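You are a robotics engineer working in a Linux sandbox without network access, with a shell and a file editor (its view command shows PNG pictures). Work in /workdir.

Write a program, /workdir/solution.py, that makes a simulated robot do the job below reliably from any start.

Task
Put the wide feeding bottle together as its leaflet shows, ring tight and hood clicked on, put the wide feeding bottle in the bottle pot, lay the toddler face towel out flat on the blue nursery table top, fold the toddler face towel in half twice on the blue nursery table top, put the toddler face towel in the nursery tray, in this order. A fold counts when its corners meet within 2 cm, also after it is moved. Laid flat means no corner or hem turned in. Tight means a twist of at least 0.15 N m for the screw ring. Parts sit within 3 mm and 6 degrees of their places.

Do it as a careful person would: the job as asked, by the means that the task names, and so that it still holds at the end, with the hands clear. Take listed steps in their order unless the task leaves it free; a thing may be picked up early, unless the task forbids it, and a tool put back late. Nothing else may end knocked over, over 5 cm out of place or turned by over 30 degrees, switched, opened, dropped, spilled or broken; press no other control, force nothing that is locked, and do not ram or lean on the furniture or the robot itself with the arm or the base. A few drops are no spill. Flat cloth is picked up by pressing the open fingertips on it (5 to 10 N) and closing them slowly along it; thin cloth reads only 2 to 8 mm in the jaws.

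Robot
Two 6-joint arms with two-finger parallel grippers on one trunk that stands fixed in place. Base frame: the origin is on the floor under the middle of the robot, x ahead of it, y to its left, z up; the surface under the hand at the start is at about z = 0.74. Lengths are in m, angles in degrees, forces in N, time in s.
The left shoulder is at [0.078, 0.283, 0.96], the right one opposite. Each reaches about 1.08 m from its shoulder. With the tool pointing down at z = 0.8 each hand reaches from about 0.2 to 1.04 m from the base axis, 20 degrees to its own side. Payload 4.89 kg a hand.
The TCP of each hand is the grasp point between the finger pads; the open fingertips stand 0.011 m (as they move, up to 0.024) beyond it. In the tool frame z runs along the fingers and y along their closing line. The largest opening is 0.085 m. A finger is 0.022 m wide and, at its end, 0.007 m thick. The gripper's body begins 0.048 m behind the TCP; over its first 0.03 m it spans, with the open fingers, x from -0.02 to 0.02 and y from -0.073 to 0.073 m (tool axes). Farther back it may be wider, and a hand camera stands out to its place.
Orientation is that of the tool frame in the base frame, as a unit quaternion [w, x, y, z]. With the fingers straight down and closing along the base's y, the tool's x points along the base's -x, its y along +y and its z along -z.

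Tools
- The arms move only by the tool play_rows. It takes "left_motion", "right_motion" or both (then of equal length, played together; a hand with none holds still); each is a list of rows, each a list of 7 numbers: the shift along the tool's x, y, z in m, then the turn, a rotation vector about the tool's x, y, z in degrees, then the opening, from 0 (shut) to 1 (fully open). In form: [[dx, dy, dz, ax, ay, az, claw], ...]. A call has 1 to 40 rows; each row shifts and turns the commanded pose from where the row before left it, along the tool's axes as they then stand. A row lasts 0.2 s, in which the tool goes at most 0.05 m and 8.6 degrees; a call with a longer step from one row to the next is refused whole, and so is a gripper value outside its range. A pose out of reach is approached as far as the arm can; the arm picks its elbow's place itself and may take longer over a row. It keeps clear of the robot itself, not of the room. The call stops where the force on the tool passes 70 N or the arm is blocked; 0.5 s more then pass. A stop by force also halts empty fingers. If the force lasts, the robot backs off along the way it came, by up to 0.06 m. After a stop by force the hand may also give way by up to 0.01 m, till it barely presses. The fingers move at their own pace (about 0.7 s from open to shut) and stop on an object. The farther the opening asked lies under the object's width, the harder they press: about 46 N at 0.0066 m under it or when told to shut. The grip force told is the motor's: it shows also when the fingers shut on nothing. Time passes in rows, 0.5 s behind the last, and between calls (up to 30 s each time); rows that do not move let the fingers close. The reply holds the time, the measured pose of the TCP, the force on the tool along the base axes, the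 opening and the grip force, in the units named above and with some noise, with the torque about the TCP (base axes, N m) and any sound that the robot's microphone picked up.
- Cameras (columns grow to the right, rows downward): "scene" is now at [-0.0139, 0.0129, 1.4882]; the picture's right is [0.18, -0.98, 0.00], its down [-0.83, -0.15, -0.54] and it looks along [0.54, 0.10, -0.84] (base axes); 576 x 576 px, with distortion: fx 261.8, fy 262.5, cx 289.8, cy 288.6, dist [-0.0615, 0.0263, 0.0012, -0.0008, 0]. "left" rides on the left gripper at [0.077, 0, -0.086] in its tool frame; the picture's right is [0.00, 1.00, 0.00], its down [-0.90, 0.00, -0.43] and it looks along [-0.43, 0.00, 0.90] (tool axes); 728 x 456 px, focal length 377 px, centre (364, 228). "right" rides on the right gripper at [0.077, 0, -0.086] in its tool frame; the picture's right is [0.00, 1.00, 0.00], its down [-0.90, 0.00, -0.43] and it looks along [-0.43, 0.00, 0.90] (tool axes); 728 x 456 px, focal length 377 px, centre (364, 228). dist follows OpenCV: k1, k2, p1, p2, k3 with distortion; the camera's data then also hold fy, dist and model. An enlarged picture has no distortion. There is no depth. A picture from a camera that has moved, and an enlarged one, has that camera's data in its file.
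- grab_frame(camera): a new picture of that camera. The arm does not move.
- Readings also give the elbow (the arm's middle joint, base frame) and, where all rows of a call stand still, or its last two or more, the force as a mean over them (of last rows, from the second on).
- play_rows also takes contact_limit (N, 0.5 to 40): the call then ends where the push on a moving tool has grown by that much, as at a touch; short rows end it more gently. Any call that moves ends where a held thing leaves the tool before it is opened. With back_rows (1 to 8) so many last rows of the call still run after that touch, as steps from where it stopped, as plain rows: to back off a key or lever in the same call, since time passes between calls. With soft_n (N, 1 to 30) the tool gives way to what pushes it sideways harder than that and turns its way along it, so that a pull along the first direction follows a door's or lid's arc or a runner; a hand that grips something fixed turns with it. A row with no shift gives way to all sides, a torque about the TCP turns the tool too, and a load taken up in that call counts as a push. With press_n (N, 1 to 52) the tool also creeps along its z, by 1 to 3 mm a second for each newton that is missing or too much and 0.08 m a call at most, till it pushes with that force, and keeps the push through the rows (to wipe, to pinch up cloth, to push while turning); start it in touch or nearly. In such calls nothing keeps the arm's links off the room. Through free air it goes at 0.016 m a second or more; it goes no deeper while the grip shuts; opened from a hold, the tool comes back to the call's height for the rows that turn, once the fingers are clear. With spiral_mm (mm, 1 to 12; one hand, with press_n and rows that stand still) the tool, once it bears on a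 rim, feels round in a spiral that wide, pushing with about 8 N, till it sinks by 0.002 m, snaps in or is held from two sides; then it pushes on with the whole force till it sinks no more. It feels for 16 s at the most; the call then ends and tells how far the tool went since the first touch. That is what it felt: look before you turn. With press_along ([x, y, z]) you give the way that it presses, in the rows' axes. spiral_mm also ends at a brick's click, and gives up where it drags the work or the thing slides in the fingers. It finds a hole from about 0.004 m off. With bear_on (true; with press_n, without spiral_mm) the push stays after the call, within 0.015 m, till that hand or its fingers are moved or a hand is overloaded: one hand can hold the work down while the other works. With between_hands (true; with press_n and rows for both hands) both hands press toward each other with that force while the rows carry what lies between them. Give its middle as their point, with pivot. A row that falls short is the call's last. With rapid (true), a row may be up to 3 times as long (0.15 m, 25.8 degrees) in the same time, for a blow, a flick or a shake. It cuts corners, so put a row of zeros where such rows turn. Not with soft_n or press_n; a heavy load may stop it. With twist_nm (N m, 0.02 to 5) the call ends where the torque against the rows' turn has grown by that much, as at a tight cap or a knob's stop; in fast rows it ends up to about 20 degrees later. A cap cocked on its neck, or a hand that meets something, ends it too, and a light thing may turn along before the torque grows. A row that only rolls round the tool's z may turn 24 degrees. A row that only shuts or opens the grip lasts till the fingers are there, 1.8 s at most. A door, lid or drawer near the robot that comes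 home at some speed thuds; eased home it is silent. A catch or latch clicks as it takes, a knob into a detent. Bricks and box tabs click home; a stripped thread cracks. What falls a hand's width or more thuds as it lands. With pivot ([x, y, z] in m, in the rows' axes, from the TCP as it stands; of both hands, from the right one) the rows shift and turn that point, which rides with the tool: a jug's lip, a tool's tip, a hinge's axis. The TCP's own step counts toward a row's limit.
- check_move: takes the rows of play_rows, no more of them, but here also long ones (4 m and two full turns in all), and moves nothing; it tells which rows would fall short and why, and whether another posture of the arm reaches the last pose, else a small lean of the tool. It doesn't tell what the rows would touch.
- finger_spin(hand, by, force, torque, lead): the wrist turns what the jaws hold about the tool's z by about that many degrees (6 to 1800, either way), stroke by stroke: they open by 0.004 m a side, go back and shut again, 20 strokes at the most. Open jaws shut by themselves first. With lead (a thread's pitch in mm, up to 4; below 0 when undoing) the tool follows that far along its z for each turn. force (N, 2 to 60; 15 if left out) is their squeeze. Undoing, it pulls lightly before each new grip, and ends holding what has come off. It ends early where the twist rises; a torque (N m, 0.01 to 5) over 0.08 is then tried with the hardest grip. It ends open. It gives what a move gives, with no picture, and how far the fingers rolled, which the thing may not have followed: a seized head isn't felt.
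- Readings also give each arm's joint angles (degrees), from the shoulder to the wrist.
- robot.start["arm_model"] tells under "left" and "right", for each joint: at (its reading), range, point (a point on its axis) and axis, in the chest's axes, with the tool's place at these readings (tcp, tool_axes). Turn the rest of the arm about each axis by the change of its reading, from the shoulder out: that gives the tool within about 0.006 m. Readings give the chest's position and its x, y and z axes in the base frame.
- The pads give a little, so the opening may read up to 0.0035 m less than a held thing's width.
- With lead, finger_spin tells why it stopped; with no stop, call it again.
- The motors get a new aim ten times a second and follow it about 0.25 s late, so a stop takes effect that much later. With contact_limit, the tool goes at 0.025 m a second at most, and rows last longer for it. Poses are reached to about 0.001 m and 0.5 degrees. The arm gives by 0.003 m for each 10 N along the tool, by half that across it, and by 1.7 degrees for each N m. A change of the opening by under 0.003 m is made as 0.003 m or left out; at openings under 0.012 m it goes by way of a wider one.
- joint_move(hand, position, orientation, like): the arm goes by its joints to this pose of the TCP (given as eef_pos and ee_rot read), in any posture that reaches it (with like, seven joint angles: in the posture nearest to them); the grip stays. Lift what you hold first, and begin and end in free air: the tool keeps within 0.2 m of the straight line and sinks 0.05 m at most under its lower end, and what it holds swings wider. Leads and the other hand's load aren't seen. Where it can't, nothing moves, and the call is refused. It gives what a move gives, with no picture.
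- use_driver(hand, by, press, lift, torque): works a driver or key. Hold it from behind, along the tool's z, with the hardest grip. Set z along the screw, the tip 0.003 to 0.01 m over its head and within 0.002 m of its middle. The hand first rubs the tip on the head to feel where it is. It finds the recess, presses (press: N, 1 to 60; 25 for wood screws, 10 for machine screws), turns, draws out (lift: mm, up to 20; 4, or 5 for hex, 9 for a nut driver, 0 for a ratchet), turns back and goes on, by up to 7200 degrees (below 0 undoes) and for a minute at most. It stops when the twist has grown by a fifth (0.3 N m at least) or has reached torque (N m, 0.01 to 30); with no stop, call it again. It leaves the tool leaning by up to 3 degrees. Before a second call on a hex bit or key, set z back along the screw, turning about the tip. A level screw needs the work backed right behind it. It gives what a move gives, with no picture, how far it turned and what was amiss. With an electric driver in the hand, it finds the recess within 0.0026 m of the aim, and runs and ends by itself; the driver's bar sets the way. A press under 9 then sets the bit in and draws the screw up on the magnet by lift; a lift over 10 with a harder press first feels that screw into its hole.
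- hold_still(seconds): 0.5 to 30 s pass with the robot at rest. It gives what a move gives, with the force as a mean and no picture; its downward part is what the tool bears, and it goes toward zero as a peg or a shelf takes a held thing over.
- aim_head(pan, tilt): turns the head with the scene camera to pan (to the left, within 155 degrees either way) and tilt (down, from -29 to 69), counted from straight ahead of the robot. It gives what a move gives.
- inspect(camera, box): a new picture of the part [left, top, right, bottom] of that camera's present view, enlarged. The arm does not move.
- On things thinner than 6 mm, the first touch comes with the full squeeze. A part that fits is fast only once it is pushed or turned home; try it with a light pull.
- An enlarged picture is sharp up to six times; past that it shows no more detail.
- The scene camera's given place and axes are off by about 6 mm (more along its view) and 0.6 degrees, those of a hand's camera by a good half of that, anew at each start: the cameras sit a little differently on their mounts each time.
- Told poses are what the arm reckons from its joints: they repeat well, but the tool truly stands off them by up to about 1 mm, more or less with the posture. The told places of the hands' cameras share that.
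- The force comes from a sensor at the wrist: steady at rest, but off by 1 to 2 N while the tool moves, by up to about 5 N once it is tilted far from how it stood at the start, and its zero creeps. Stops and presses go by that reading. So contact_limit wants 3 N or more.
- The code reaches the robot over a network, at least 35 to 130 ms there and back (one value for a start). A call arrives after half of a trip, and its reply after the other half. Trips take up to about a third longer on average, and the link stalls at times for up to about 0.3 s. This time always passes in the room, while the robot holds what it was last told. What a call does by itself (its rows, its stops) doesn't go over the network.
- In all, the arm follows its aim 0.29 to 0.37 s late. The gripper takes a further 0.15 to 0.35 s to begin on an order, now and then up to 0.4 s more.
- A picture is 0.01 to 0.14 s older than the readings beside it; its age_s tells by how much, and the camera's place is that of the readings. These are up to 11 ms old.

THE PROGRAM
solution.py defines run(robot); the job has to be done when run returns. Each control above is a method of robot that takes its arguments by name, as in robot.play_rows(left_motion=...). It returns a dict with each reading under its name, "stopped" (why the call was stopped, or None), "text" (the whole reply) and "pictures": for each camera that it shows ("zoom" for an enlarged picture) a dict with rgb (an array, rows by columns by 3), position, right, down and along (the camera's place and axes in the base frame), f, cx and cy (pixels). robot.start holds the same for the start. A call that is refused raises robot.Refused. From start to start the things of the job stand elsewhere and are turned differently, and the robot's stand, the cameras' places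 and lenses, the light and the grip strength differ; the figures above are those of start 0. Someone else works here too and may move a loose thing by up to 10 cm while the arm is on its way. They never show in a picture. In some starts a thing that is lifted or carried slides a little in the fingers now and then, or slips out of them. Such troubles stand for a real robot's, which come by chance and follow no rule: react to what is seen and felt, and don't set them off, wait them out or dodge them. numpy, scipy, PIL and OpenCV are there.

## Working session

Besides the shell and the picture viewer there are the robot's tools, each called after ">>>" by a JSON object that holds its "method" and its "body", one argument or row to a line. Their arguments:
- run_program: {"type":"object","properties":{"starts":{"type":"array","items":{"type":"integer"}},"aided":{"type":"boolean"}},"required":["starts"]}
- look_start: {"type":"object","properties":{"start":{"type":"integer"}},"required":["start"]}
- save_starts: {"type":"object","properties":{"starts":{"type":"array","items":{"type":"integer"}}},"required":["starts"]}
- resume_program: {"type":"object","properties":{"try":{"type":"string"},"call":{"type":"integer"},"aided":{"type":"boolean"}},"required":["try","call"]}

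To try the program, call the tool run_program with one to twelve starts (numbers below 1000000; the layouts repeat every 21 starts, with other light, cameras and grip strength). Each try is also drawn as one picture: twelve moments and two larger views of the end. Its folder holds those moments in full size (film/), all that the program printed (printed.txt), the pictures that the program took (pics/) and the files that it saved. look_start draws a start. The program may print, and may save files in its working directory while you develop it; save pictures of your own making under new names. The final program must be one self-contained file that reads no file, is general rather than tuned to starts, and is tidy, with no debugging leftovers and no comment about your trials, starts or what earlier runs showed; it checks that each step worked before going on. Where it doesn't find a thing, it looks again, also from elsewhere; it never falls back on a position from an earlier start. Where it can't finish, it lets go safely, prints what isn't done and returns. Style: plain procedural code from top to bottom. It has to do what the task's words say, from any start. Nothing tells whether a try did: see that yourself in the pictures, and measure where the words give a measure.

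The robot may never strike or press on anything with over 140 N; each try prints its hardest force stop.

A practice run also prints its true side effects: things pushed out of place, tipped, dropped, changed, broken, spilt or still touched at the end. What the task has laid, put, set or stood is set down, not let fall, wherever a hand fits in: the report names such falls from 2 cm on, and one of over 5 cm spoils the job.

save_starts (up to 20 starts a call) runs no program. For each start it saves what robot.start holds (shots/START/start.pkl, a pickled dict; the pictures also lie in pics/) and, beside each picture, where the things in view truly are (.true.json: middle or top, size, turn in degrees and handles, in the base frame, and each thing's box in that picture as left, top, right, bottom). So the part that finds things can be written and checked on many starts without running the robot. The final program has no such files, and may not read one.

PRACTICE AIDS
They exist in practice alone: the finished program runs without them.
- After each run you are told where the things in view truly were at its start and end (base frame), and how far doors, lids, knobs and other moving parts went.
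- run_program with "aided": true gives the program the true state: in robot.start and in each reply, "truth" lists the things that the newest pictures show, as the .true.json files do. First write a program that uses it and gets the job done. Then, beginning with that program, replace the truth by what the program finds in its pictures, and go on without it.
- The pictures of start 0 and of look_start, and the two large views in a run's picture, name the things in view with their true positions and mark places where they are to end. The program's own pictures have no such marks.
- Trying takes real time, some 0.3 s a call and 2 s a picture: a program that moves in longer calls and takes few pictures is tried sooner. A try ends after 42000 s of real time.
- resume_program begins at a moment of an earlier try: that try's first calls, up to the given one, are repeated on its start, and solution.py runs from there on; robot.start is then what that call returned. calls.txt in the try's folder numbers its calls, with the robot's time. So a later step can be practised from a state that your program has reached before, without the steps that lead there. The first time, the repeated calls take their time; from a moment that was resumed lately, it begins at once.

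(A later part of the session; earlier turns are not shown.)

View /workdir/pics/a.png

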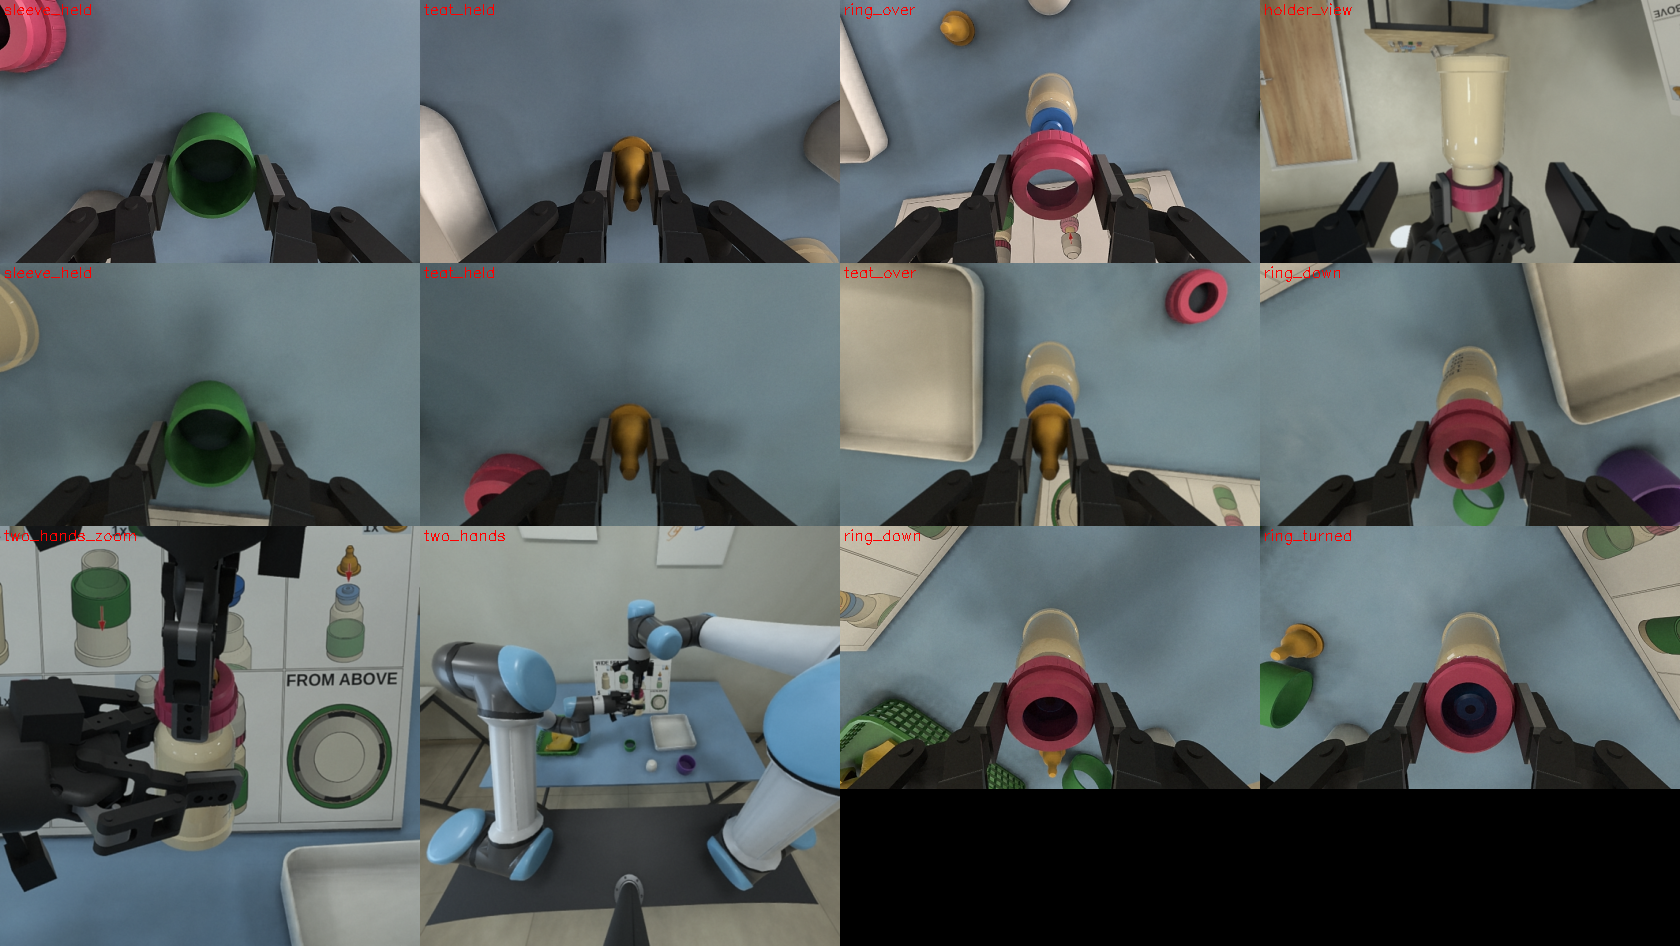

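```bash
cd /workdir; ls; cat dev/lib0.py; nproc; free -g
```

```text
__pycache__
dev
pics
runs
shots
solution.py
start0
summ.py
import numpy as np, pickle, time, cv2
from PIL import Image
from scipy.spatial.transform import Rotation as Rot

S = {}
def print(*a):
    with open('log.txt','a') as f: f.write(' '.join(str(x) for x in a)+'\n')
TABLE = 0.74

def note(reply):
    S.update({k: v for k, v in reply.items() if k not in ('pictures',)})
    return reply

def Rq(q): return Rot.from_quat([q[1],q[2],q[3],q[0]]).as_matrix()
def pose(h): return np.array(S[h+'_eef_pos'],float), Rq(S[h+'_ee_rot'])
def down(yaw=0., tilt=0., roll=0.):
    return Rot.from_euler('z',yaw,degrees=True).as_matrix()@np.diag([-1.,1,-1])@Rot.from_euler('y',tilt,degrees=True).as_matrix()@Rot.from_euler('x',roll,degrees=True).as_matrix()
def proj(p,X):
    d=np.asarray(X)-p['position']
    x,y=d@p['right']/(d@p['along']),d@p['down']/(d@p['along'])
    if 'dist' in p:
        k1,k2,p1,p2,k3=p['dist'];r=x*x+y*y;g=1+k1*r+k2*r*r
        x,y=x*g+2*p1*x*y+p2*(r+2*x*x),y*g+p1*(r+2*y*y)+2*p2*x*y
    return np.stack([p['cx']+p['f']*x,p['cy']+p.get('fy',p['f'])*y],-1)
CL={'left':1.,'right':1.}
CMD={}
T0=time.time()
def sync(h,rot=False):
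    p,R=pose(h)
    CMD[h]=(p,R if rot or h not in CMD else CMD[h][1])
def rows_for(h,pts,step=0.048,turn=8.4):
    turn=turn*max(1,step/0.048)
    p,R=CMD[h]; out=[]
    for w in pts:
        q=p if w[0] is None else np.array(w[0],float); Q=R if w[1] is None else w[1]
        if len(w)>2 and w[2] is not None: CL[h]=float(np.clip(w[2]/0.085,0,1))
        st=w[3] if len(w)>3 else step
        rv=Rot.from_matrix(R.T@Q).as_rotvec(degrees=True)
        n=int(max(1,np.ceil(np.linalg.norm(q-p)/st),np.ceil(np.linalg.norm(rv)/(23.5 if np.linalg.norm(q-p)<1e-9 and np.abs(rv[:2]).max()<1e-6 else turn))))
        d=(q-p)/n; dR=Rot.from_rotvec(rv/n,degrees=True).as_matrix()
        for i in range(n):
            out.append([*map(float,R.T@d),*map(float,rv/n),CL[h]]); R=R@dR
        p=q
    CMD[h]=(p,R)
    return out
def show(h,tag=''):
    p,R=pose(h)
    extra=[l for l in S['text'].split('\n') if not l.startswith(('left_','right_','chest','head','time','left joints','right joints'))]
    print(f"[{S['time']:.1f} w{time.time()-T0:.0f}] {tag} {h} p={np.round(p,4).tolist()} yaw={np.degrees(np.arctan2(-R[0,1],R[1,1])):.1f} F={S[h+'_contact_force']} T={S[h+'_wrist_torque']} op={S[h+'_opening']} gf={S[h+'_grip_force']} {S.get(h+'_mean force','') if h+'_mean force' in S['text'] else ''} {'STOP' if S['stopped'] else ''} {[e[:300].replace('; the commanded pose now lies on the row','|').split('|')[0] for e in extra]}")
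def play(robot,rows,**kw):
    n=max(len(r) for r in rows.values())
    for h in rows: rows[h]=rows[h]+[[0,0,0,0,0,0,CL[h]]]*(n-len(rows[h]))
    for i in range(0,n,40):
        r=note(robot.play_rows(**{h+'_motion':rows[h][i:i+40] for h in rows},**kw))
        if r['stopped']: break
    for h in rows:
        if (r['stopped'] and np.abs(np.array(rows[h])[:,:6]).max()>0) or 'press_n' in kw or 'soft_n' in kw or (np.abs(np.array(rows[h])[:,:6]).max()>0 and np.linalg.norm(pose(h)[0]-CMD[h][0])>0.003 and np.linalg.norm(S[h+'_contact_force'])<4):
            dr=np.linalg.norm(Rot.from_matrix(pose(h)[1].T@CMD[h][1]).as_rotvec(degrees=True))
            sync(h,dr>1.5)
            if 'press_n' in kw: CMD[h]=(CMD[h][0]+CMD[h][1][:,2]*0.00044*kw['press_n'],CMD[h][1])
    return r
GIVE=1.0
def go(robot,h,*pts,step=0.048,tag='',**kw):
    r=play(robot,{h:rows_for(h,pts,step)},**kw); show(h,tag); return r
def go2(robot,L,Rr,step=0.048,tag='',**kw):
    r=play(robot,{'left':rows_for('left',L,step),'right':rows_for('right',Rr,step)},**kw); show('left',tag); show('right',tag); return r
def grip(robot,h,w,n=1,**kw):
    CL[h]=float(np.clip(w/0.085,0,1))
    r=play(robot,{h:[[0,0,0,0,0,0,CL[h]]]*n},**kw); show(h,'grip'); return r
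def snap(robot,cam,name,box=None):
    r=robot.grab_frame(camera=cam) if box is None else robot.inspect(camera=cam,box=[int(b) for b in box])
    p=r['pictures'][cam if box is None else 'zoom']
    Image.fromarray(p['rgb']).save(name+'.png')
    pickle.dump((p,r.get('truth'),dict(S)),open(name+'.pkl','wb'))
    if 'truth' in r: S['truth']=r['truth']
    return p
def zoom_at(robot,X,name,half=0.1):
    sc=S['scene']; u=proj(sc,X); k=half*sc['f']/((np.array(X)-sc['position'])@sc['along'])
    return snap(robot,'scene',name,[u[0]-k,u[1]-k,u[0]+k,u[1]+k])
def truth(name):
    for t in S['truth']:
        if t['name']==name and 'centre' in t: return t
def begin(robot):
    note(robot.start)
    sync('left'); sync('right')
    for h in CMD:
        R=CMD[h][1]
        if R[2,2]<-0.99999: CMD[h]=(CMD[h][0],down(np.degrees(np.arctan2(-R[0,1],R[1,1]))))
    print('wall',time.strftime('%H:%M:%S'))
    for h in CL: CL[h]=1. if S[h+'_opening']>0.083 else (0. if S[h+'_grip_force']>10 else S[h+'_opening']/0.085)
    S['scene']=robot.start['pictures']['scene'] if 'scene' in robot.start.get('pictures',{}) else snap(robot,'scene','s0')

PARTS=['wide feeding bottle','grip sleeve','air vent','amber teat','screw ring','teat hood']
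def here(h): return CMD[h][0].copy()
def yaw_of(h):
    R=CMD[h][1]; return np.degrees(np.arctan2(-R[0,1],R[1,1]))
def resync(robot,h):
    note(robot.hold_still(seconds=0.5)); sync(h)
def reach(h,p):
    return np.hypot(p[0]-0.06,p[1]-(0.42 if h=='left' else -0.42))
PARK={'left':[0.45,0.55,1.08],'right':[0.45,-0.5,1.08]}
def other(h): return 'left' if h=='right' else 'right'
2
               total        used        free      shared  buff/cache   available
Mem:               3           0           3           0           0           3
Swap:              0           0           0
```

```bash
cd /workdir; cat dev/e3.py; cat dev/ids.py; cat dev/mk.sh; cat dev/mock.py; cat dev/kin.py; cat dev/sheet.py; cat dev/lg.sh; python3 summ.py | head -80
```

```text
def bottle_exp(robot,sid):
    T={n:np.array(truth(n)['centre']) for n in PARTS+['bottle pot']}
    h='right'
    B=T['wide feeding bottle'][:2].copy()
    go2(robot,[(PARK['left'],down())],[([*B,0.95],down())])
    snap(robot,h,'cal0')
    go(robot,h,([*B,0.89],down(70))); snap(robot,h,'cal1')
    go(robot,h,(None,down(-70))); snap(robot,h,'cal2')
    def rep(name,cam=h):
        snap(robot,cam,name)
        print('TRUE',name,[ (t['name'][-6:],t['centre'],t['tilt'],t['yaw']) for t in S['truth'] if t['name'] in T and 'centre' in t and np.linalg.norm(np.array(t['centre'][:2])-here(h)[:2])<0.05])
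    def fetch(n,z,op,cl,hi=0.92):
        c=T[n][:2]; d=B-c; yaw=0
        if np.linalg.norm(d)<0.13:
            yaw=np.degrees(np.arctan2(d[1],d[0]))
        go(robot,h,([*here(h)[:2],max(0.92,here(h)[2])],None),([*c,0.92],down(yaw),op),([*c,TABLE+z+0.06],None))
        snap(robot,h,n.split()[-1]+'_above')
        go(robot,h,([*c,TABLE+z],None,None,0.025))
        grip(robot,h,cl)
        snap(robot,h,n.split()[-1]+'_held')
        go(robot,h,([*c,hi],None),([*B,hi],down()))
        rep(n.split()[-1]+'_over')
    def centre(z,op=0.055):
        go(robot,h,([*B,z],down(),op),step=0.025)
        grip(robot,h,0.033); grip(robot,h,op)
        go(robot,h,(None,down(90)))
        grip(robot,h,0.033); grip(robot,h,op)
        go(robot,h,([*B,0.92],None),(None,down()))
    fetch('grip sleeve',0.040,0.08,0.050,0.90)
    go(robot,h,([*B,TABLE+0.128],None),step=0.015)
    grip(robot,h,{0:0.054,6:0.055,12:0.053,3:0.054}[sid])
    rep('sleeve_relaxed')
    go(robot,h,([*B,TABLE+0.068],None),step=0.005,contact_limit=4)
    rep('sleeve_down')
    grip(robot,h,0.07)
    go(robot,h,([*B,0.90],None))
    rep('sleeve_on')
    B[:]=truth('wide feeding bottle')['centre'][:2]
    fetch('air vent',0.032,0.06,0.030,0.895)
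    go(robot,h,([*B,TABLE+0.118],None),step=0.003,contact_limit=4)
    grip(robot,h,0.055)
    go(robot,h,([*B,0.90],None))
    rep('vent_on')
    B[:]=truth('air vent')['centre'][:2]
    fetch('amber teat',0.027,0.06,0.021,0.90)
    go(robot,h,([*B,TABLE+0.13],None),step=0.003,contact_limit=4)
    grip(robot,h,0.055)
    go(robot,h,([*B,0.92],None))
    rep('teat_on')
    centre(0.852)
    rep('centred')
    fetch('screw ring',0.021,0.07,0,0.925)
    go(robot,h,(None,down(150)),([*B,0.88],None,None,0.015))
    go(robot,h,([*B,0.85],None),step=0.004,contact_limit=4)
    rep('ring_down')
    def roll(a,step=8,lead=0.,**kw):
        n=int(np.ceil(abs(a)/step))
        r=note(robot.play_rows(right_motion=[[0,0,lead*a/n/360,0,0,a/n,CL[h]]]*n,**kw)); sync(h,True); show(h,f'roll {a} {kw}'); return r
    roll(270,20,press_n=10)
    rep('ring_turned')
    H=np.array([0.55,-0.05,0.98]); Q=down(-75,-80)
    z0=pose(h)[0][2]-TABLE
    CMD[h]=(CMD[h][0],down(yaw_of(h)))
    go(robot,h,([*B,0.90],None),step=0.02)
    resync(robot,h)
    rep('lifted')
    top=H+[0,0,z0-0.058]
    go2(robot,[(H-0.12*Q[:,2]+[0,0,0.03],Q,0.085),(H-0.07*Q[:,2],None)],[([*B,top[2]],None),(top,down(-100))])
    snap(robot,'left','holder_view')
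    go(robot,'left',(H,None),step=0.02)
    grip(robot,'left',0); show(h)
    snap(robot,'scene','two_hands')
    zoom_at(robot,top-[0,0,0.04],'two_hands_zoom',0.13)
    if sid in (0,3):
        r=note(robot.finger_spin(hand=h,by=900,force=20,torque=0.3 if sid==0 else 0.5,lead=3)); sync(h,True); show(h,'spin'); show('left')
        CL[h]=S[h+'_opening']/0.085
        rep('spun')
        grip(robot,h,0); show('left')
        for i in range(6):
            roll(2,2); show('left')
        rep('more')
    else:
        for k in range(4):
            grip(robot,h,0.062); roll(-(120-yaw_of(h)),23.5); grip(robot,h,0)
            r=roll(240,12,0.003,twist_nm=0.12); show('left')
            rep(f'stroke{k}')
            if r['stopped']: break
        grip(robot,h,0.062); roll(-(60-yaw_of(h)),23.5); grip(robot,h,0)
        for i in range(6 if sid==6 else 25):
            r=roll(3 if i<10 else 6,3); show('left')
            if 'heard' in r['text']: break
        rep('more')
    for i in range(8):
        roll(-3,3)
    rep('back')

def clear_parts(robot):
    tray=np.array(truth('nursery tray')['centre'])
    go2(robot,[(PARK['left'],down())],[(None,down())],step=0.14,rapid=True)
    for i,n in enumerate(PARTS):
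        t=truth(n); c=np.array(t['centre'][:2]); h='right' if reach('right',c)<0.88 else 'left'
        if h=='left': go(robot,'right',(PARK['right'],None),step=0.14,rapid=True)
        z=max(0.765,t['foot_top_z'][1]-0.01)
        go(robot,h,([*c,0.90],None,0.085),(None,None),([*c,z],None,None,0.07),step=0.14,rapid=True)
        grip(robot,h,0)
        d=[tray[0]-0.1+0.05*i,tray[1]-0.2] if h=='right' else [0.7,0.78+tray[1]+0.3-0.05]
        go(robot,h,([*c,0.92],None),([*d,0.92],None),([*d,z+0.01],None),(None,None,0.085),(None,None),(None,None),(None,None),(None,None),([*d,0.92],None),step=0.14,rapid=True)
        if h=='left': go(robot,'left',(PARK['left'],None),step=0.14,rapid=True)
    go(robot,'right',(PARK['right'],None),step=0.14,rapid=True)

def towel():
    t=truth('toddler face towel'); return np.array(t['own_corners'])
def trep(robot,name,X=None,half=0.25,cam=None):
    if cam: snap(robot,cam,name)
    else: zoom_at(robot,X,name,half)
    try:
        t=truth('toddler face towel'); print('TOWEL',name,t['centre'],t['own_corners'],t['lies_open'],t['top_z'],{k:v for k,v in t.items() if k not in ('centre','own_corners','lies_open','top_z','corners','name','box')})
    except TypeError: print('TOWEL not seen',name)
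def pinch(robot,h,xy,yaw,op=0.04,ztop=0.775,f=7):
    go(robot,h,([*here(h)[:2],max(here(h)[2],0.86)],None),([*xy,0.86],down(yaw),op),([*xy,ztop],None))
    go(robot,h,([*xy,0.74],None),step=0.005,contact_limit=4)
    n=6
    r=play(robot,{h:[[0,0,0,0,0,0,op/0.085*(1-(i+1)/n)] for i in range(n)]+[[0,0,0,0,0,0,0]]*2},press_n=f); CL[h]=0.; show(h,'pinched')

def towel_exp(robot,sid):
    c=np.array(truth('toddler face towel')['centre'])
    tb=[t for t in S['truth'] if t['name']=='blue nursery table top'][0]['top']
    M=np.array([tb[0]-0.14,tb[1]-0.05,0.74]); G=np.array([0.48,0.13,0.74])
    clear_parts(robot)
    L='left'
    go(robot,L,([c[0],c[1],0.95],down()))
    trep(robot,'basket',cam=L)
    pinch(robot,L,c[:2],0,0.06,0.83)
    trep(robot,'pinch0',cam=L)
    go(robot,L,([*c[:2],1.08],None),([M[0],M[1]+0.05,1.08],None))
    trep(robot,'hang0',M+[0,0.05,0.22])
    low=towel()[np.argmin(towel()[:,2])]; Lh=1.08-low[2]
    d=np.array([-0.3,0.95,0]) if sid%2 else np.array([0.7,0.7,0])
    a=M-d*0.15
    go(robot,L,(a+[0,0,0.34],None),(a+[0,0,Lh+0.0],None),(a+d*(Lh+0.06)+[0,0,0.035],None,None,0.03))
    grip(robot,L,0.05)
    go(robot,L,(here(L)+[0,0,0.1],None),(M+[-0.03,0,0.26],None))
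    trep(robot,'laid0',cam=L)
    for k in range(2):
        C=towel(); m=np.array(truth('toddler face towel')['centre'])
        i=np.argmax(np.linalg.norm(C-m,axis=1)) if k else np.argmin(np.linalg.norm(C-a,axis=1))
        u=(m-C[i])[:2]; u/=np.linalg.norm(u)
        yaw=np.degrees(np.arctan2(u[1],u[0]))+(90 if sid in (1,8) else 0); yaw=(yaw+90)%180-90
        pinch(robot,L,C[i][:2]+u*0.025,yaw)
        trep(robot,f'pinch{k+1}',cam=L)
        go(robot,L,([*here(L)[:2],0.85],None),(G+[0,0,0.44],down()))
        trep(robot,f'hang{k+1}',G+[0,0,0.26])
        low=towel()[np.argmin(towel()[:,2])]; Lh=M[2]+0.44-low[2]
        a=M-d*0.17
        go(robot,L,(a+[0,0,Lh+0.01],None),(a+[0,0,Lh],None),(a+d*(Lh+0.04)+[0,0,0.035],None,None,0.03))
        grip(robot,L,0.05)
        go(robot,L,(here(L)+[0,0,0.1],None),(M+[-0.03,0,0.26],None))
        trep(robot,f'laid{k+1}',cam=L)
    trep(robot,'end',M)

def run(robot):
    begin(robot)
    sid=start_id(); print('start',sid)
    if sid in (0,6,12,3): bottle_exp(robot,sid)
    else: towel_exp(robot,sid)
    print('wall',time.strftime('%H:%M:%S'))
IDS={(0.539, 0.1547, 1.0608): 3, (0.5339, 0.1717, 1.072): 23, (0.6043, 0.2628, 1.0267): 8, (0.5352, 0.2674, 1.0479): 42, (0.5409, 0.1472, 1.0542): 5, (0.574, 0.2001, 1.0168): 17, (0.6975, 0.3214, 1.0346): 21, (0.6236, 0.4249, 1.0577): 9, (0.5033, 0.2466, 1.1188): 2, (0.5221, 0.2036, 1.0203): 11, (0.6171, 0.2838, 1.017): 25, (0.5862, 0.453, 1.1054): 13, (0.5988, 0.3078, 1.086): 6, (0.5698, 0.3436, 1.0916): 14, (0.5842, 0.4461, 1.0847): 19, (0.5373, 0.1605, 1.0759): 24, (0.5317, 0.1761, 1.1054): 7, (0.65, 0.362, 1.0948): 0, (0.6634, 0.3322, 1.1047): 22, (0.5393, 0.1535, 1.1022): 20, (0.6209, 0.2565, 1.1014): 10, (0.573, 0.2296, 1.1071): 18, (0.6161, 0.3309, 1.1172): 15, (0.705, 0.3928, 1.0401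): 43, (0.6203, 0.2044, 1.0949): 12, (0.5438, 0.1366, 1.0903): 16, (0.6131, 0.3511, 1.07): 4, (0.5246, 0.3086, 1.0631): 1}
def start_id():
    k=min(IDS,key=lambda k:np.linalg.norm(np.array(k)-S['left_eef_pos']))
    return IDS[k]
#!/bin/bash
cd /workdir; cat "$@" > solution.py; python3 -m py_compile solution.py
"""kinematic stand-in for the robot, to catch crashes and bad rows before a real try"""
import sys,pickle,json,copy,os,importlib.util,numpy as np
from scipy.spatial.transform import Rotation as Rot
sys.path.insert(0,'/workdir/dev'); import kin
class Refused(Exception): pass
class Mock:
    Refused=Refused
    def __init__(s,sid):
        s.start=pickle.load(open(f'/workdir/shots/{sid}/start.pkl','rb')); s.truth=json.load(open(f'/workdir/shots/{sid}/pics/000_scene.true.json'))['things']
        s.start['truth']=s.truth; s.t=0; s.n=0
        s.P={h:np.array(s.start[h+'_eef_pos']) for h in('left','right')}
        s.R={h:Rot.from_quat(np.roll(s.start[h+'_ee_rot'],-1)).as_matrix() for h in s.P}; s.o={h:0.085 for h in s.P}
        s.q={h:np.array(s.start[h+'_joint angles']) for h in s.P}
    def rep(s,**k):
        d={a:b for a,b in s.start.items() if a!='pictures'}; d['pictures']={}; d['time']=s.t; d['text']='time: 0'; s.n+=1
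        for h in s.P:
            d[h+'_eef_pos']=s.P[h].tolist(); d[h+'_ee_rot']=np.roll(Rot.from_matrix(s.R[h]).as_quat(),1).tolist(); d[h+'_opening']=s.o[h]; d[h+'_joint angles']=s.q[h].tolist()
        d.update(k); return d
    def play_rows(s,left_motion=None,right_motion=None,rapid=False,**k):
        if left_motion and right_motion: assert len(left_motion)==len(right_motion)
        for h,m in(('left',left_motion),('right',right_motion)):
            if not m: continue
            assert 1<=len(m)<=40; json.dumps(m); worst=0
            for r in m:
                r=np.array(r); f=3 if rapid else 1
                assert np.linalg.norm(r[:3])<=0.05*f and 0<=r[6]<=1,r
                assert np.linalg.norm(r[3:6])<=(24 if np.abs(r[:5]).max()<1e-3 and not rapid else 8.6*f),r
                s.P[h]=s.P[h]+s.R[h]@r[:3]; s.R[h]=s.R[h]@Rot.from_rotvec(r[3:6],degrees=True).as_matrix(); s.o[h]=r[6]*0.085
                s.q[h],e=kin.ik(h,s.q[h],s.P[h],s.R[h]); worst=max(worst,e)
            if worst>0.002:
                s.q[h]=kin.walk(h,s.P[h],s.R[h])[0]
            if worst>0.002: sys.stderr.write(f'call {s.n} {h} out of reach {worst:.3f} {s.P[h].round(3)} {s.q[h].round()}\n')
        s.t+=0.2*len(left_motion or right_motion)+0.7
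        return s.rep()
    def grab_frame(s,camera): return s.rep(pictures={camera:s.start['pictures'][camera]})
    def inspect(s,camera,box): return s.rep(pictures={'zoom':s.start['pictures'][camera]})
    def hold_still(s,seconds): s.t+=seconds+0.5; return s.rep()
    def finger_spin(s,**k): return s.rep()
    def aim_head(s,**k): return s.rep()
    def check_move(s,**k): return s.rep()
if __name__=='__main__':
    os.makedirs('/tmp/mock',exist_ok=True); os.chdir('/tmp/mock')
    for sid in sys.argv[1:]:
        sp=importlib.util.spec_from_file_location('sol','/workdir/solution.py'); m=importlib.util.module_from_spec(sp); sp.loader.exec_module(m)
        r=Mock(int(sid)); m.run(r); print(sid,'ok',r.n,'calls',round(r.t),'s')
import numpy as np,pickle
from scipy.spatial.transform import Rotation as Rot
M=pickle.load(open('/workdir/shots/0/start.pkl','rb'))['arm_model']
def fk(h,q):
    m=M[h]; R=np.eye(3); t=np.array([0,0,0.96]); pts=[];ax=[]
    for i in range(7):
        p=np.array(m['point'][i]);a=np.array(m['axis'][i])
        pts.append(R@p+t);ax.append(R@a)
        if i==2: continue
        r=Rot.from_rotvec(a/np.linalg.norm(a)*np.radians(q[i]-m['at'][i])).as_matrix()
        t=t+R@(p-r@p);R=R@r
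    return R@np.array(m['tcp'])+t,R@np.array(m['tool_axes']).T,np.array(pts),np.array(ax)
def ik(h,q,p,R):
    q=np.array(q,float)
    for it in range(60):
        a,A,pts,ax=fk(h,q)
        e=np.r_[p-a,0.3*Rot.from_matrix(R@A.T).as_rotvec()]
        if np.linalg.norm(e)<1e-4: break
        J=np.vstack([np.cross(ax,a-pts).T,0.3*ax.T])
        d=J.T@np.linalg.solve(J@J.T+1e-4*np.eye(6),e)
        q+=np.degrees(d*min(1,0.2/np.abs(d).max()))
        q=np.clip(q,*np.array(M[h]['range']).T)
    return q,np.linalg.norm(e)
def down(yaw=0., tilt=0., roll=0.):
    return Rot.from_euler('z',yaw,degrees=True).as_matrix()@np.diag([-1.,1,-1])@Rot.from_euler('y',tilt,degrees=True).as_matrix()@Rot.from_euler('x',roll,degrees=True).as_matrix()
def walk(h,p,R,q=None,n=20):
    q=M[h]['at'] if q is None else q
    a,A,_,_=fk(h,q); rv=Rot.from_matrix(A.T@R).as_rotvec()
    for s in np.linspace(0,1,n+1)[1:]:
        q,e=ik(h,q,a+(np.array(p)-a)*s,A@Rot.from_rotvec(rv*s).as_matrix())
    return q,e
if __name__=='__main__':
    np.set_printoptions(precision=3,suppress=True,linewidth=200)
    for P in ([0.5,0,1.0],[0.55,-0.05,1.0],[0.45,0.0,1.0]):
      for yaw in (-45,-60,-75,-90):
        for tilt in (-90,-75):
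            q,e=walk('left',P,down(yaw,tilt)); a,A,pts,ax=fk('left',q)
            print(P,yaw,tilt,'err %.4f'%e,np.round(q),'elbow',pts[3],'w1',pts[4],'w2',pts[5])
    for h,s in(('right',1),):
      for z in (0.76,0.95,1.1,1.2):
        out=[]
        for y in (-0.1,0,0.1,0.2,0.3,0.4):
            xs=[x for x in np.arange(0.3,1.0,0.02) if walk(h,[x,y*s,z],down(),n=3)[1]<1e-3]
            out.append((y,round(float(max(xs)),2) if xs else None))
        print(h,z,out)
import sys,cv2,numpy as np,os
out=sys.argv[1]; cols=int(sys.argv[2]); w=int(sys.argv[3]); ims=[]
for f in sys.argv[4:]:
    im=cv2.imread(f)
    if im is None: print('missing',f); continue
    im=cv2.resize(im,(w,int(im.shape[0]*w/im.shape[1])),interpolation=cv2.INTER_AREA)
    cv2.putText(im,os.path.basename(f)[:-4],(3,14),0,0.5,(0,0,255),1); ims.append(im)
rows=[]
for i in range(0,len(ims),cols):
    r=ims[i:i+cols]; H=max(x.shape[0] for x in r)
    r=[np.pad(x,((0,H-x.shape[0]),(0,0),(0,0))) for x in r]+[np.zeros((H,w,3),np.uint8)]*(cols-len(r))
    rows.append(np.hstack(r))
cv2.imwrite(out,np.vstack(rows))
#!/bin/bash
sed -E 's/ T=\[[^]]*, ([-0-9.]+)\]/ Tz=\1/; s/right p=/R/; s/left p=/L/; s/ w[0-9]+\]/]/; s/\[\]//; s/stopped in row ([0-9]+) \((right|left) hand\): the force on the tool changed by as much as was asked/touch\1/; s/ \[[-0-9., ]+\] +$//; s/, /,/g' "$@" | cut -c1-${W:-200}
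== start 0 L [0.65, 0.362, 1.0948] R [0.5732, -0.1981, 1.0591] head [10.2, 57.0] cam [-0.0139  0.0129  1.4882] chest [0.0001, -0.0001, 0.9599]
    wide feeding bottle [0.593, -0.027, 0.792] [0.056, 0.056, 0.105] 84.0 0 [0.74, 0.845]
    grip sleeve [0.658, 0.096, 0.756] [0.059, 0.059, 0.032] 127.0 0 [0.74, 0.772]
    air vent [0.541, 0.263, 0.75] [0.036, 0.036, 0.021] -76.0 0 [0.74, 0.761]
    amber teat [0.475, 0.199, 0.76] [0.036, 0.036, 0.04] 114.0 0 [0.74, 0.779]
    screw ring [0.519, 0.11, 0.751] [0.051, 0.051, 0.022] -159.0 0 [0.74, 0.762]
    teat hood [0.421, -0.03, 0.766] [0.051, 0.051, 0.052] 76.0 0 [0.74, 0.791]
    bottle pot [0.368, -0.138, 0.744] [0.053, 0.053] -108.0 None None
    toddler face towel [0.53, 0.475, 0.767] 0.803 0.26
    blue nursery table top [0.655, 0.15, 0.74] [1.34, 0.73] -90.0 None None
    nursery tray [0.592, -0.212, 0.744] [0.204, 0.214] -98.0 None None
    nursery tray [0.592, -0.212, 0.757] [0.21, 0.22, 0.035] -98.0 0 [0.74, 0.775]
    bottle pot [0.368, -0.138, 0.77] [0.08, 0.08, 0.06] -108.0 0 [0.74, 0.8]
    bottle leaflet [0.854, 0.161, 0.873] [0.42, 0.193, 0.265] -97.0 0 [0.74, 1.005]
    small towel basket [0.531, 0.512, 0.762] [0.22, 0.25, 0.045] -113.0 0 [0.74, 0.785]
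== start 1 L [0.5246, 0.3086, 1.0631] R [0.5222, -0.2007, 1.0782] head [7.4, 50.1] cam [-0.006   0.0103  1.4975] chest [-0.0, -0.0002, 0.9601]
    wide feeding bottle [0.489, 0.093, 0.792] [0.056, 0.056, 0.105] 76.0 0 [0.74, 0.845]
    grip sleeve [0.626, 0.142, 0.756] [0.059, 0.059, 0.032] -25.0 0 [0.74, 0.772]
    air vent [0.569, 0.227, 0.75] [0.036, 0.036, 0.021] -62.0 0 [0.74, 0.761]
    amber teat [0.733, 0.19, 0.76] [0.036, 0.036, 0.04] -52.0 0 [0.74, 0.779]
    screw ring [0.614, -0.062, 0.751] [0.051, 0.051, 0.022] -107.0 0 [0.74, 0.762]
    teat hood [0.722, 0.048, 0.766] [0.051, 0.051, 0.052] 111.0 0 [0.74, 0.791]
    bottle pot [0.479, -0.108, 0.744] [0.053, 0.053] -80.0 None None
    toddler face towel [0.628, 0.425, 0.766] 0.803 0.26
    blue nursery table top [0.755, 0.1, 0.74] [1.34, 0.73] -90.0 None None
    nursery tray [0.69, -0.267, 0.744] [0.204, 0.214] -79.0 None None
    bottle pot [0.479, -0.108, 0.77] [0.08, 0.08, 0.06] -80.0 0 [0.74, 0.8]
    small towel basket [0.653, 0.452, 0.762] [0.22, 0.25, 0.045] -91.0 0 [0.74, 0.785]
    nursery tray [0.69, -0.267, 0.757] [0.21, 0.22, 0.035] -79.0 0 [0.74, 0.775]
== start 2 L [0.5033, 0.2466, 1.1188] R [0.7181, -0.3458, 1.0188] head [1.8, 48.7] cam [-0.004   0.0027  1.4995] chest [0.0001, 0.0, 0.96]
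    wide feeding bottle [0.646, 0.046, 0.792] [0.056, 0.056, 0.105] -44.0 0 [0.74, 0.845]
    grip sleeve [0.506, 0.075, 0.756] [0.059, 0.059, 0.032] -85.0 0 [0.74, 0.772]
    air vent [0.402, 0.088, 0.75] [0.036, 0.036, 0.021] 92.0 0 [0.74, 0.761]
    amber teat [0.693, 0.165, 0.76] [0.036, 0.036, 0.04] 177.0 0 [0.74, 0.779]
    screw ring [0.544, -0.103, 0.751] [0.051, 0.051, 0.022] -147.0 0 [0.74, 0.762]
    teat hood [0.642, -0.125, 0.766] [0.051, 0.051, 0.052] -94.0 0 [0.74, 0.791]
    toddler face towel [0.579, 0.373, 0.765] 0.795 0.28
    blue nursery table top [0.705, 0.05, 0.74] [1.34, 0.73] -90.0 None None
    nursery tray [0.712, -0.334, 0.744] [0.204, 0.214] -96.0 None None
    nursery tray [0.712, -0.334, 0.757] [0.21, 0.22, 0.035] -96.0 0 [0.74, 0.775]
    bottle pot [0.499, -0.339, 0.77] [0.08, 0.08, 0.06] -77.0 0 [0.74, 0.8]
    small towel basket [0.562, 0.406, 0.762] [0.22, 0.25, 0.045] -119.0 0 [0.74, 0.785]
== start 3 L [0.539, 0.1547, 1.0608] R [0.5779, -0.2756, 1.083] head [-1.2, 53.3] cam [-0.0087 -0.0016  1.4931] chest [-0.0001, 0.0001, 0.9599]
    wide feeding bottle [0.548, -0.04, 0.792] [0.056, 0.056, 0.105] -22.0 0 [0.74, 0.845]
    grip sleeve [0.379, 0.013, 0.756] [0.059, 0.059, 0.032] -171.0 0 [0.74, 0.772]
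    air vent [0.401, 0.107, 0.75] [0.036, 0.036, 0.021] 40.0 0 [0.74, 0.761]
    amber teat [0.636, -0.035, 0.76] [0.036, 0.036, 0.04] -139.0 0 [0.74, 0.779]
    screw ring [0.634, 0.053, 0.751] [0.051, 0.051, 0.022] -6.0 0 [0.74, 0.762]
    teat hood [0.358, -0.114, 0.766] [0.051, 0.051, 0.052] -170.0 0 [0.74, 0.791]
    bottle pot [0.35, -0.272, 0.744] [0.053, 0.053] -108.0 None None
    toddler face towel [0.528, 0.325, 0.766] 0.804 0.26
    blue nursery table top [0.655, 0.0, 0.74] [1.34, 0.73] -90.0 None None
    nursery tray [0.56, -0.245, 0.744] [0.204, 0.214] -87.0 None None
    nursery tray [0.56, -0.245, 0.757] [0.21, 0.22, 0.035] -87.0 0 [0.74, 0.775]
    small towel basket [0.551, 0.349, 0.762] [0.22, 0.25, 0.045] -91.0 0 [0.74, 0.785]
    bottle pot [0.35, -0.272, 0.77] [0.08, 0.08, 0.06] -108.0 0 [0.74, 0.8]
    bottle leaflet [0.809, -0.04, 0.873] [0.42, 0.193, 0.265] -90.0 0 [0.74, 1.005]
== start 4 L [0.6131, 0.3511, 1.07] R [0.5956, -0.2042, 1.0495] head [2.4, 52.5] cam [-0.0079  0.0033  1.4942] chest [-0.0, -0.0002, 0.96]
    wide feeding bottle [0.639, 0.11, 0.792] [0.056, 0.056, 0.105] -15.0 0 [0.74, 0.845]
    grip sleeve [0.539, -0.026, 0.756] [0.059, 0.059, 0.032] 35.0 0 [0.74, 0.772]
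    air vent [0.58, 0.186, 0.75] [0.036, 0.036, 0.021] -144.0 0 [0.74, 0.761]
    amber teat [0.774, 0.07, 0.76] [0.036, 0.036, 0.04] 114.0 0 [0.74, 0.779]
    screw ring [0.643, -0.003, 0.751] [0.051, 0.051, 0.022] 153.0 0 [0.74, 0.762]
    teat hood [0.757, -0.114, 0.766] [0.051, 0.051, 0.052] -74.0 0 [0.74, 0.791]
    toddler face towel [0.629, 0.373, 0.765] 0.792 0.28
    blue nursery table top [0.755, 0.05, 0.74] [1.34, 0.73] -90.0 None None
    nursery tray [0.689, -0.291, 0.744] [0.204, 0.214] -91.0 None None
    bottle pot [0.465, -0.193, 0.77] [0.08, 0.08, 0.06] -113.0 0 [0.74, 0.8]
    small towel basket [0.622, 0.36, 0.762] [0.22, 0.25, 0.045] -81.0 0 [0.74, 0.785]
    nursery tray [0.689, -0.291, 0.757] [0.21, 0.22, 0.035] -91.0 0 [0.74, 0.775]
== start 5 L [0.5409, 0.1472, 1.0542] R [0.6564, -0.2389, 1.0469] head [4.2, 49.0] cam [-0.0045  0.006   1.4991] chest [-0.0002, 0.0, 0.9602]
    wide feeding bottle [0.658, -0.07, 0.792] [0.056, 0.056, 0.105] 60.0 0 [0.74, 0.845]
    grip sleeve [0.765, 0.011, 0.756] [0.059, 0.059, 0.032] 133.0 0 [0.74, 0.772]
    air vent [0.563, -0.094, 0.75] [0.036, 0.036, 0.021] 3.0 0 [0.74, 0.761]
    amber teat [0.581, 0.085, 0.76] [0.036, 0.036, 0.04] 42.0 0 [0.74, 0.779]
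    screw ring [0.49, 0.04, 0.751] [0.051, 0.051, 0.022] -124.0 0 [0.74, 0.762]
    teat hood [0.654, 0.238, 0.766] [0.051, 0.051, 0.052] -56.0 0 [0.74, 0.791]
    toddler face towel [0.636, 0.378, 0.77] 0.813 0.23
    blue nursery table top [0.755, 0.05, 0.74] [1.34, 0.73] -90.0 None None
    nursery tray [0.642, -0.265, 0.744] [0.204, 0.214] -89.0 None NoneTraceback (most recent call last):
  File "/workdir/summ.py", line 11, in <module>
    else: print('   ',n,t.get('centre',t.get('top')),t['size'],t['yaw'],t.get('tilt'),t.get('foot_top_z'))
          ~~~~~^^^^^^^^^^^^^^^^^^^^^^^^^^^^^^^^^^^^^^^^^^^^^^^^^^^^^^^^^^^^^^^^^^^^^^^^^^^^^^^^^^^^^^^^^^^
BrokenPipeError: [Errno 32] Broken pipe
```

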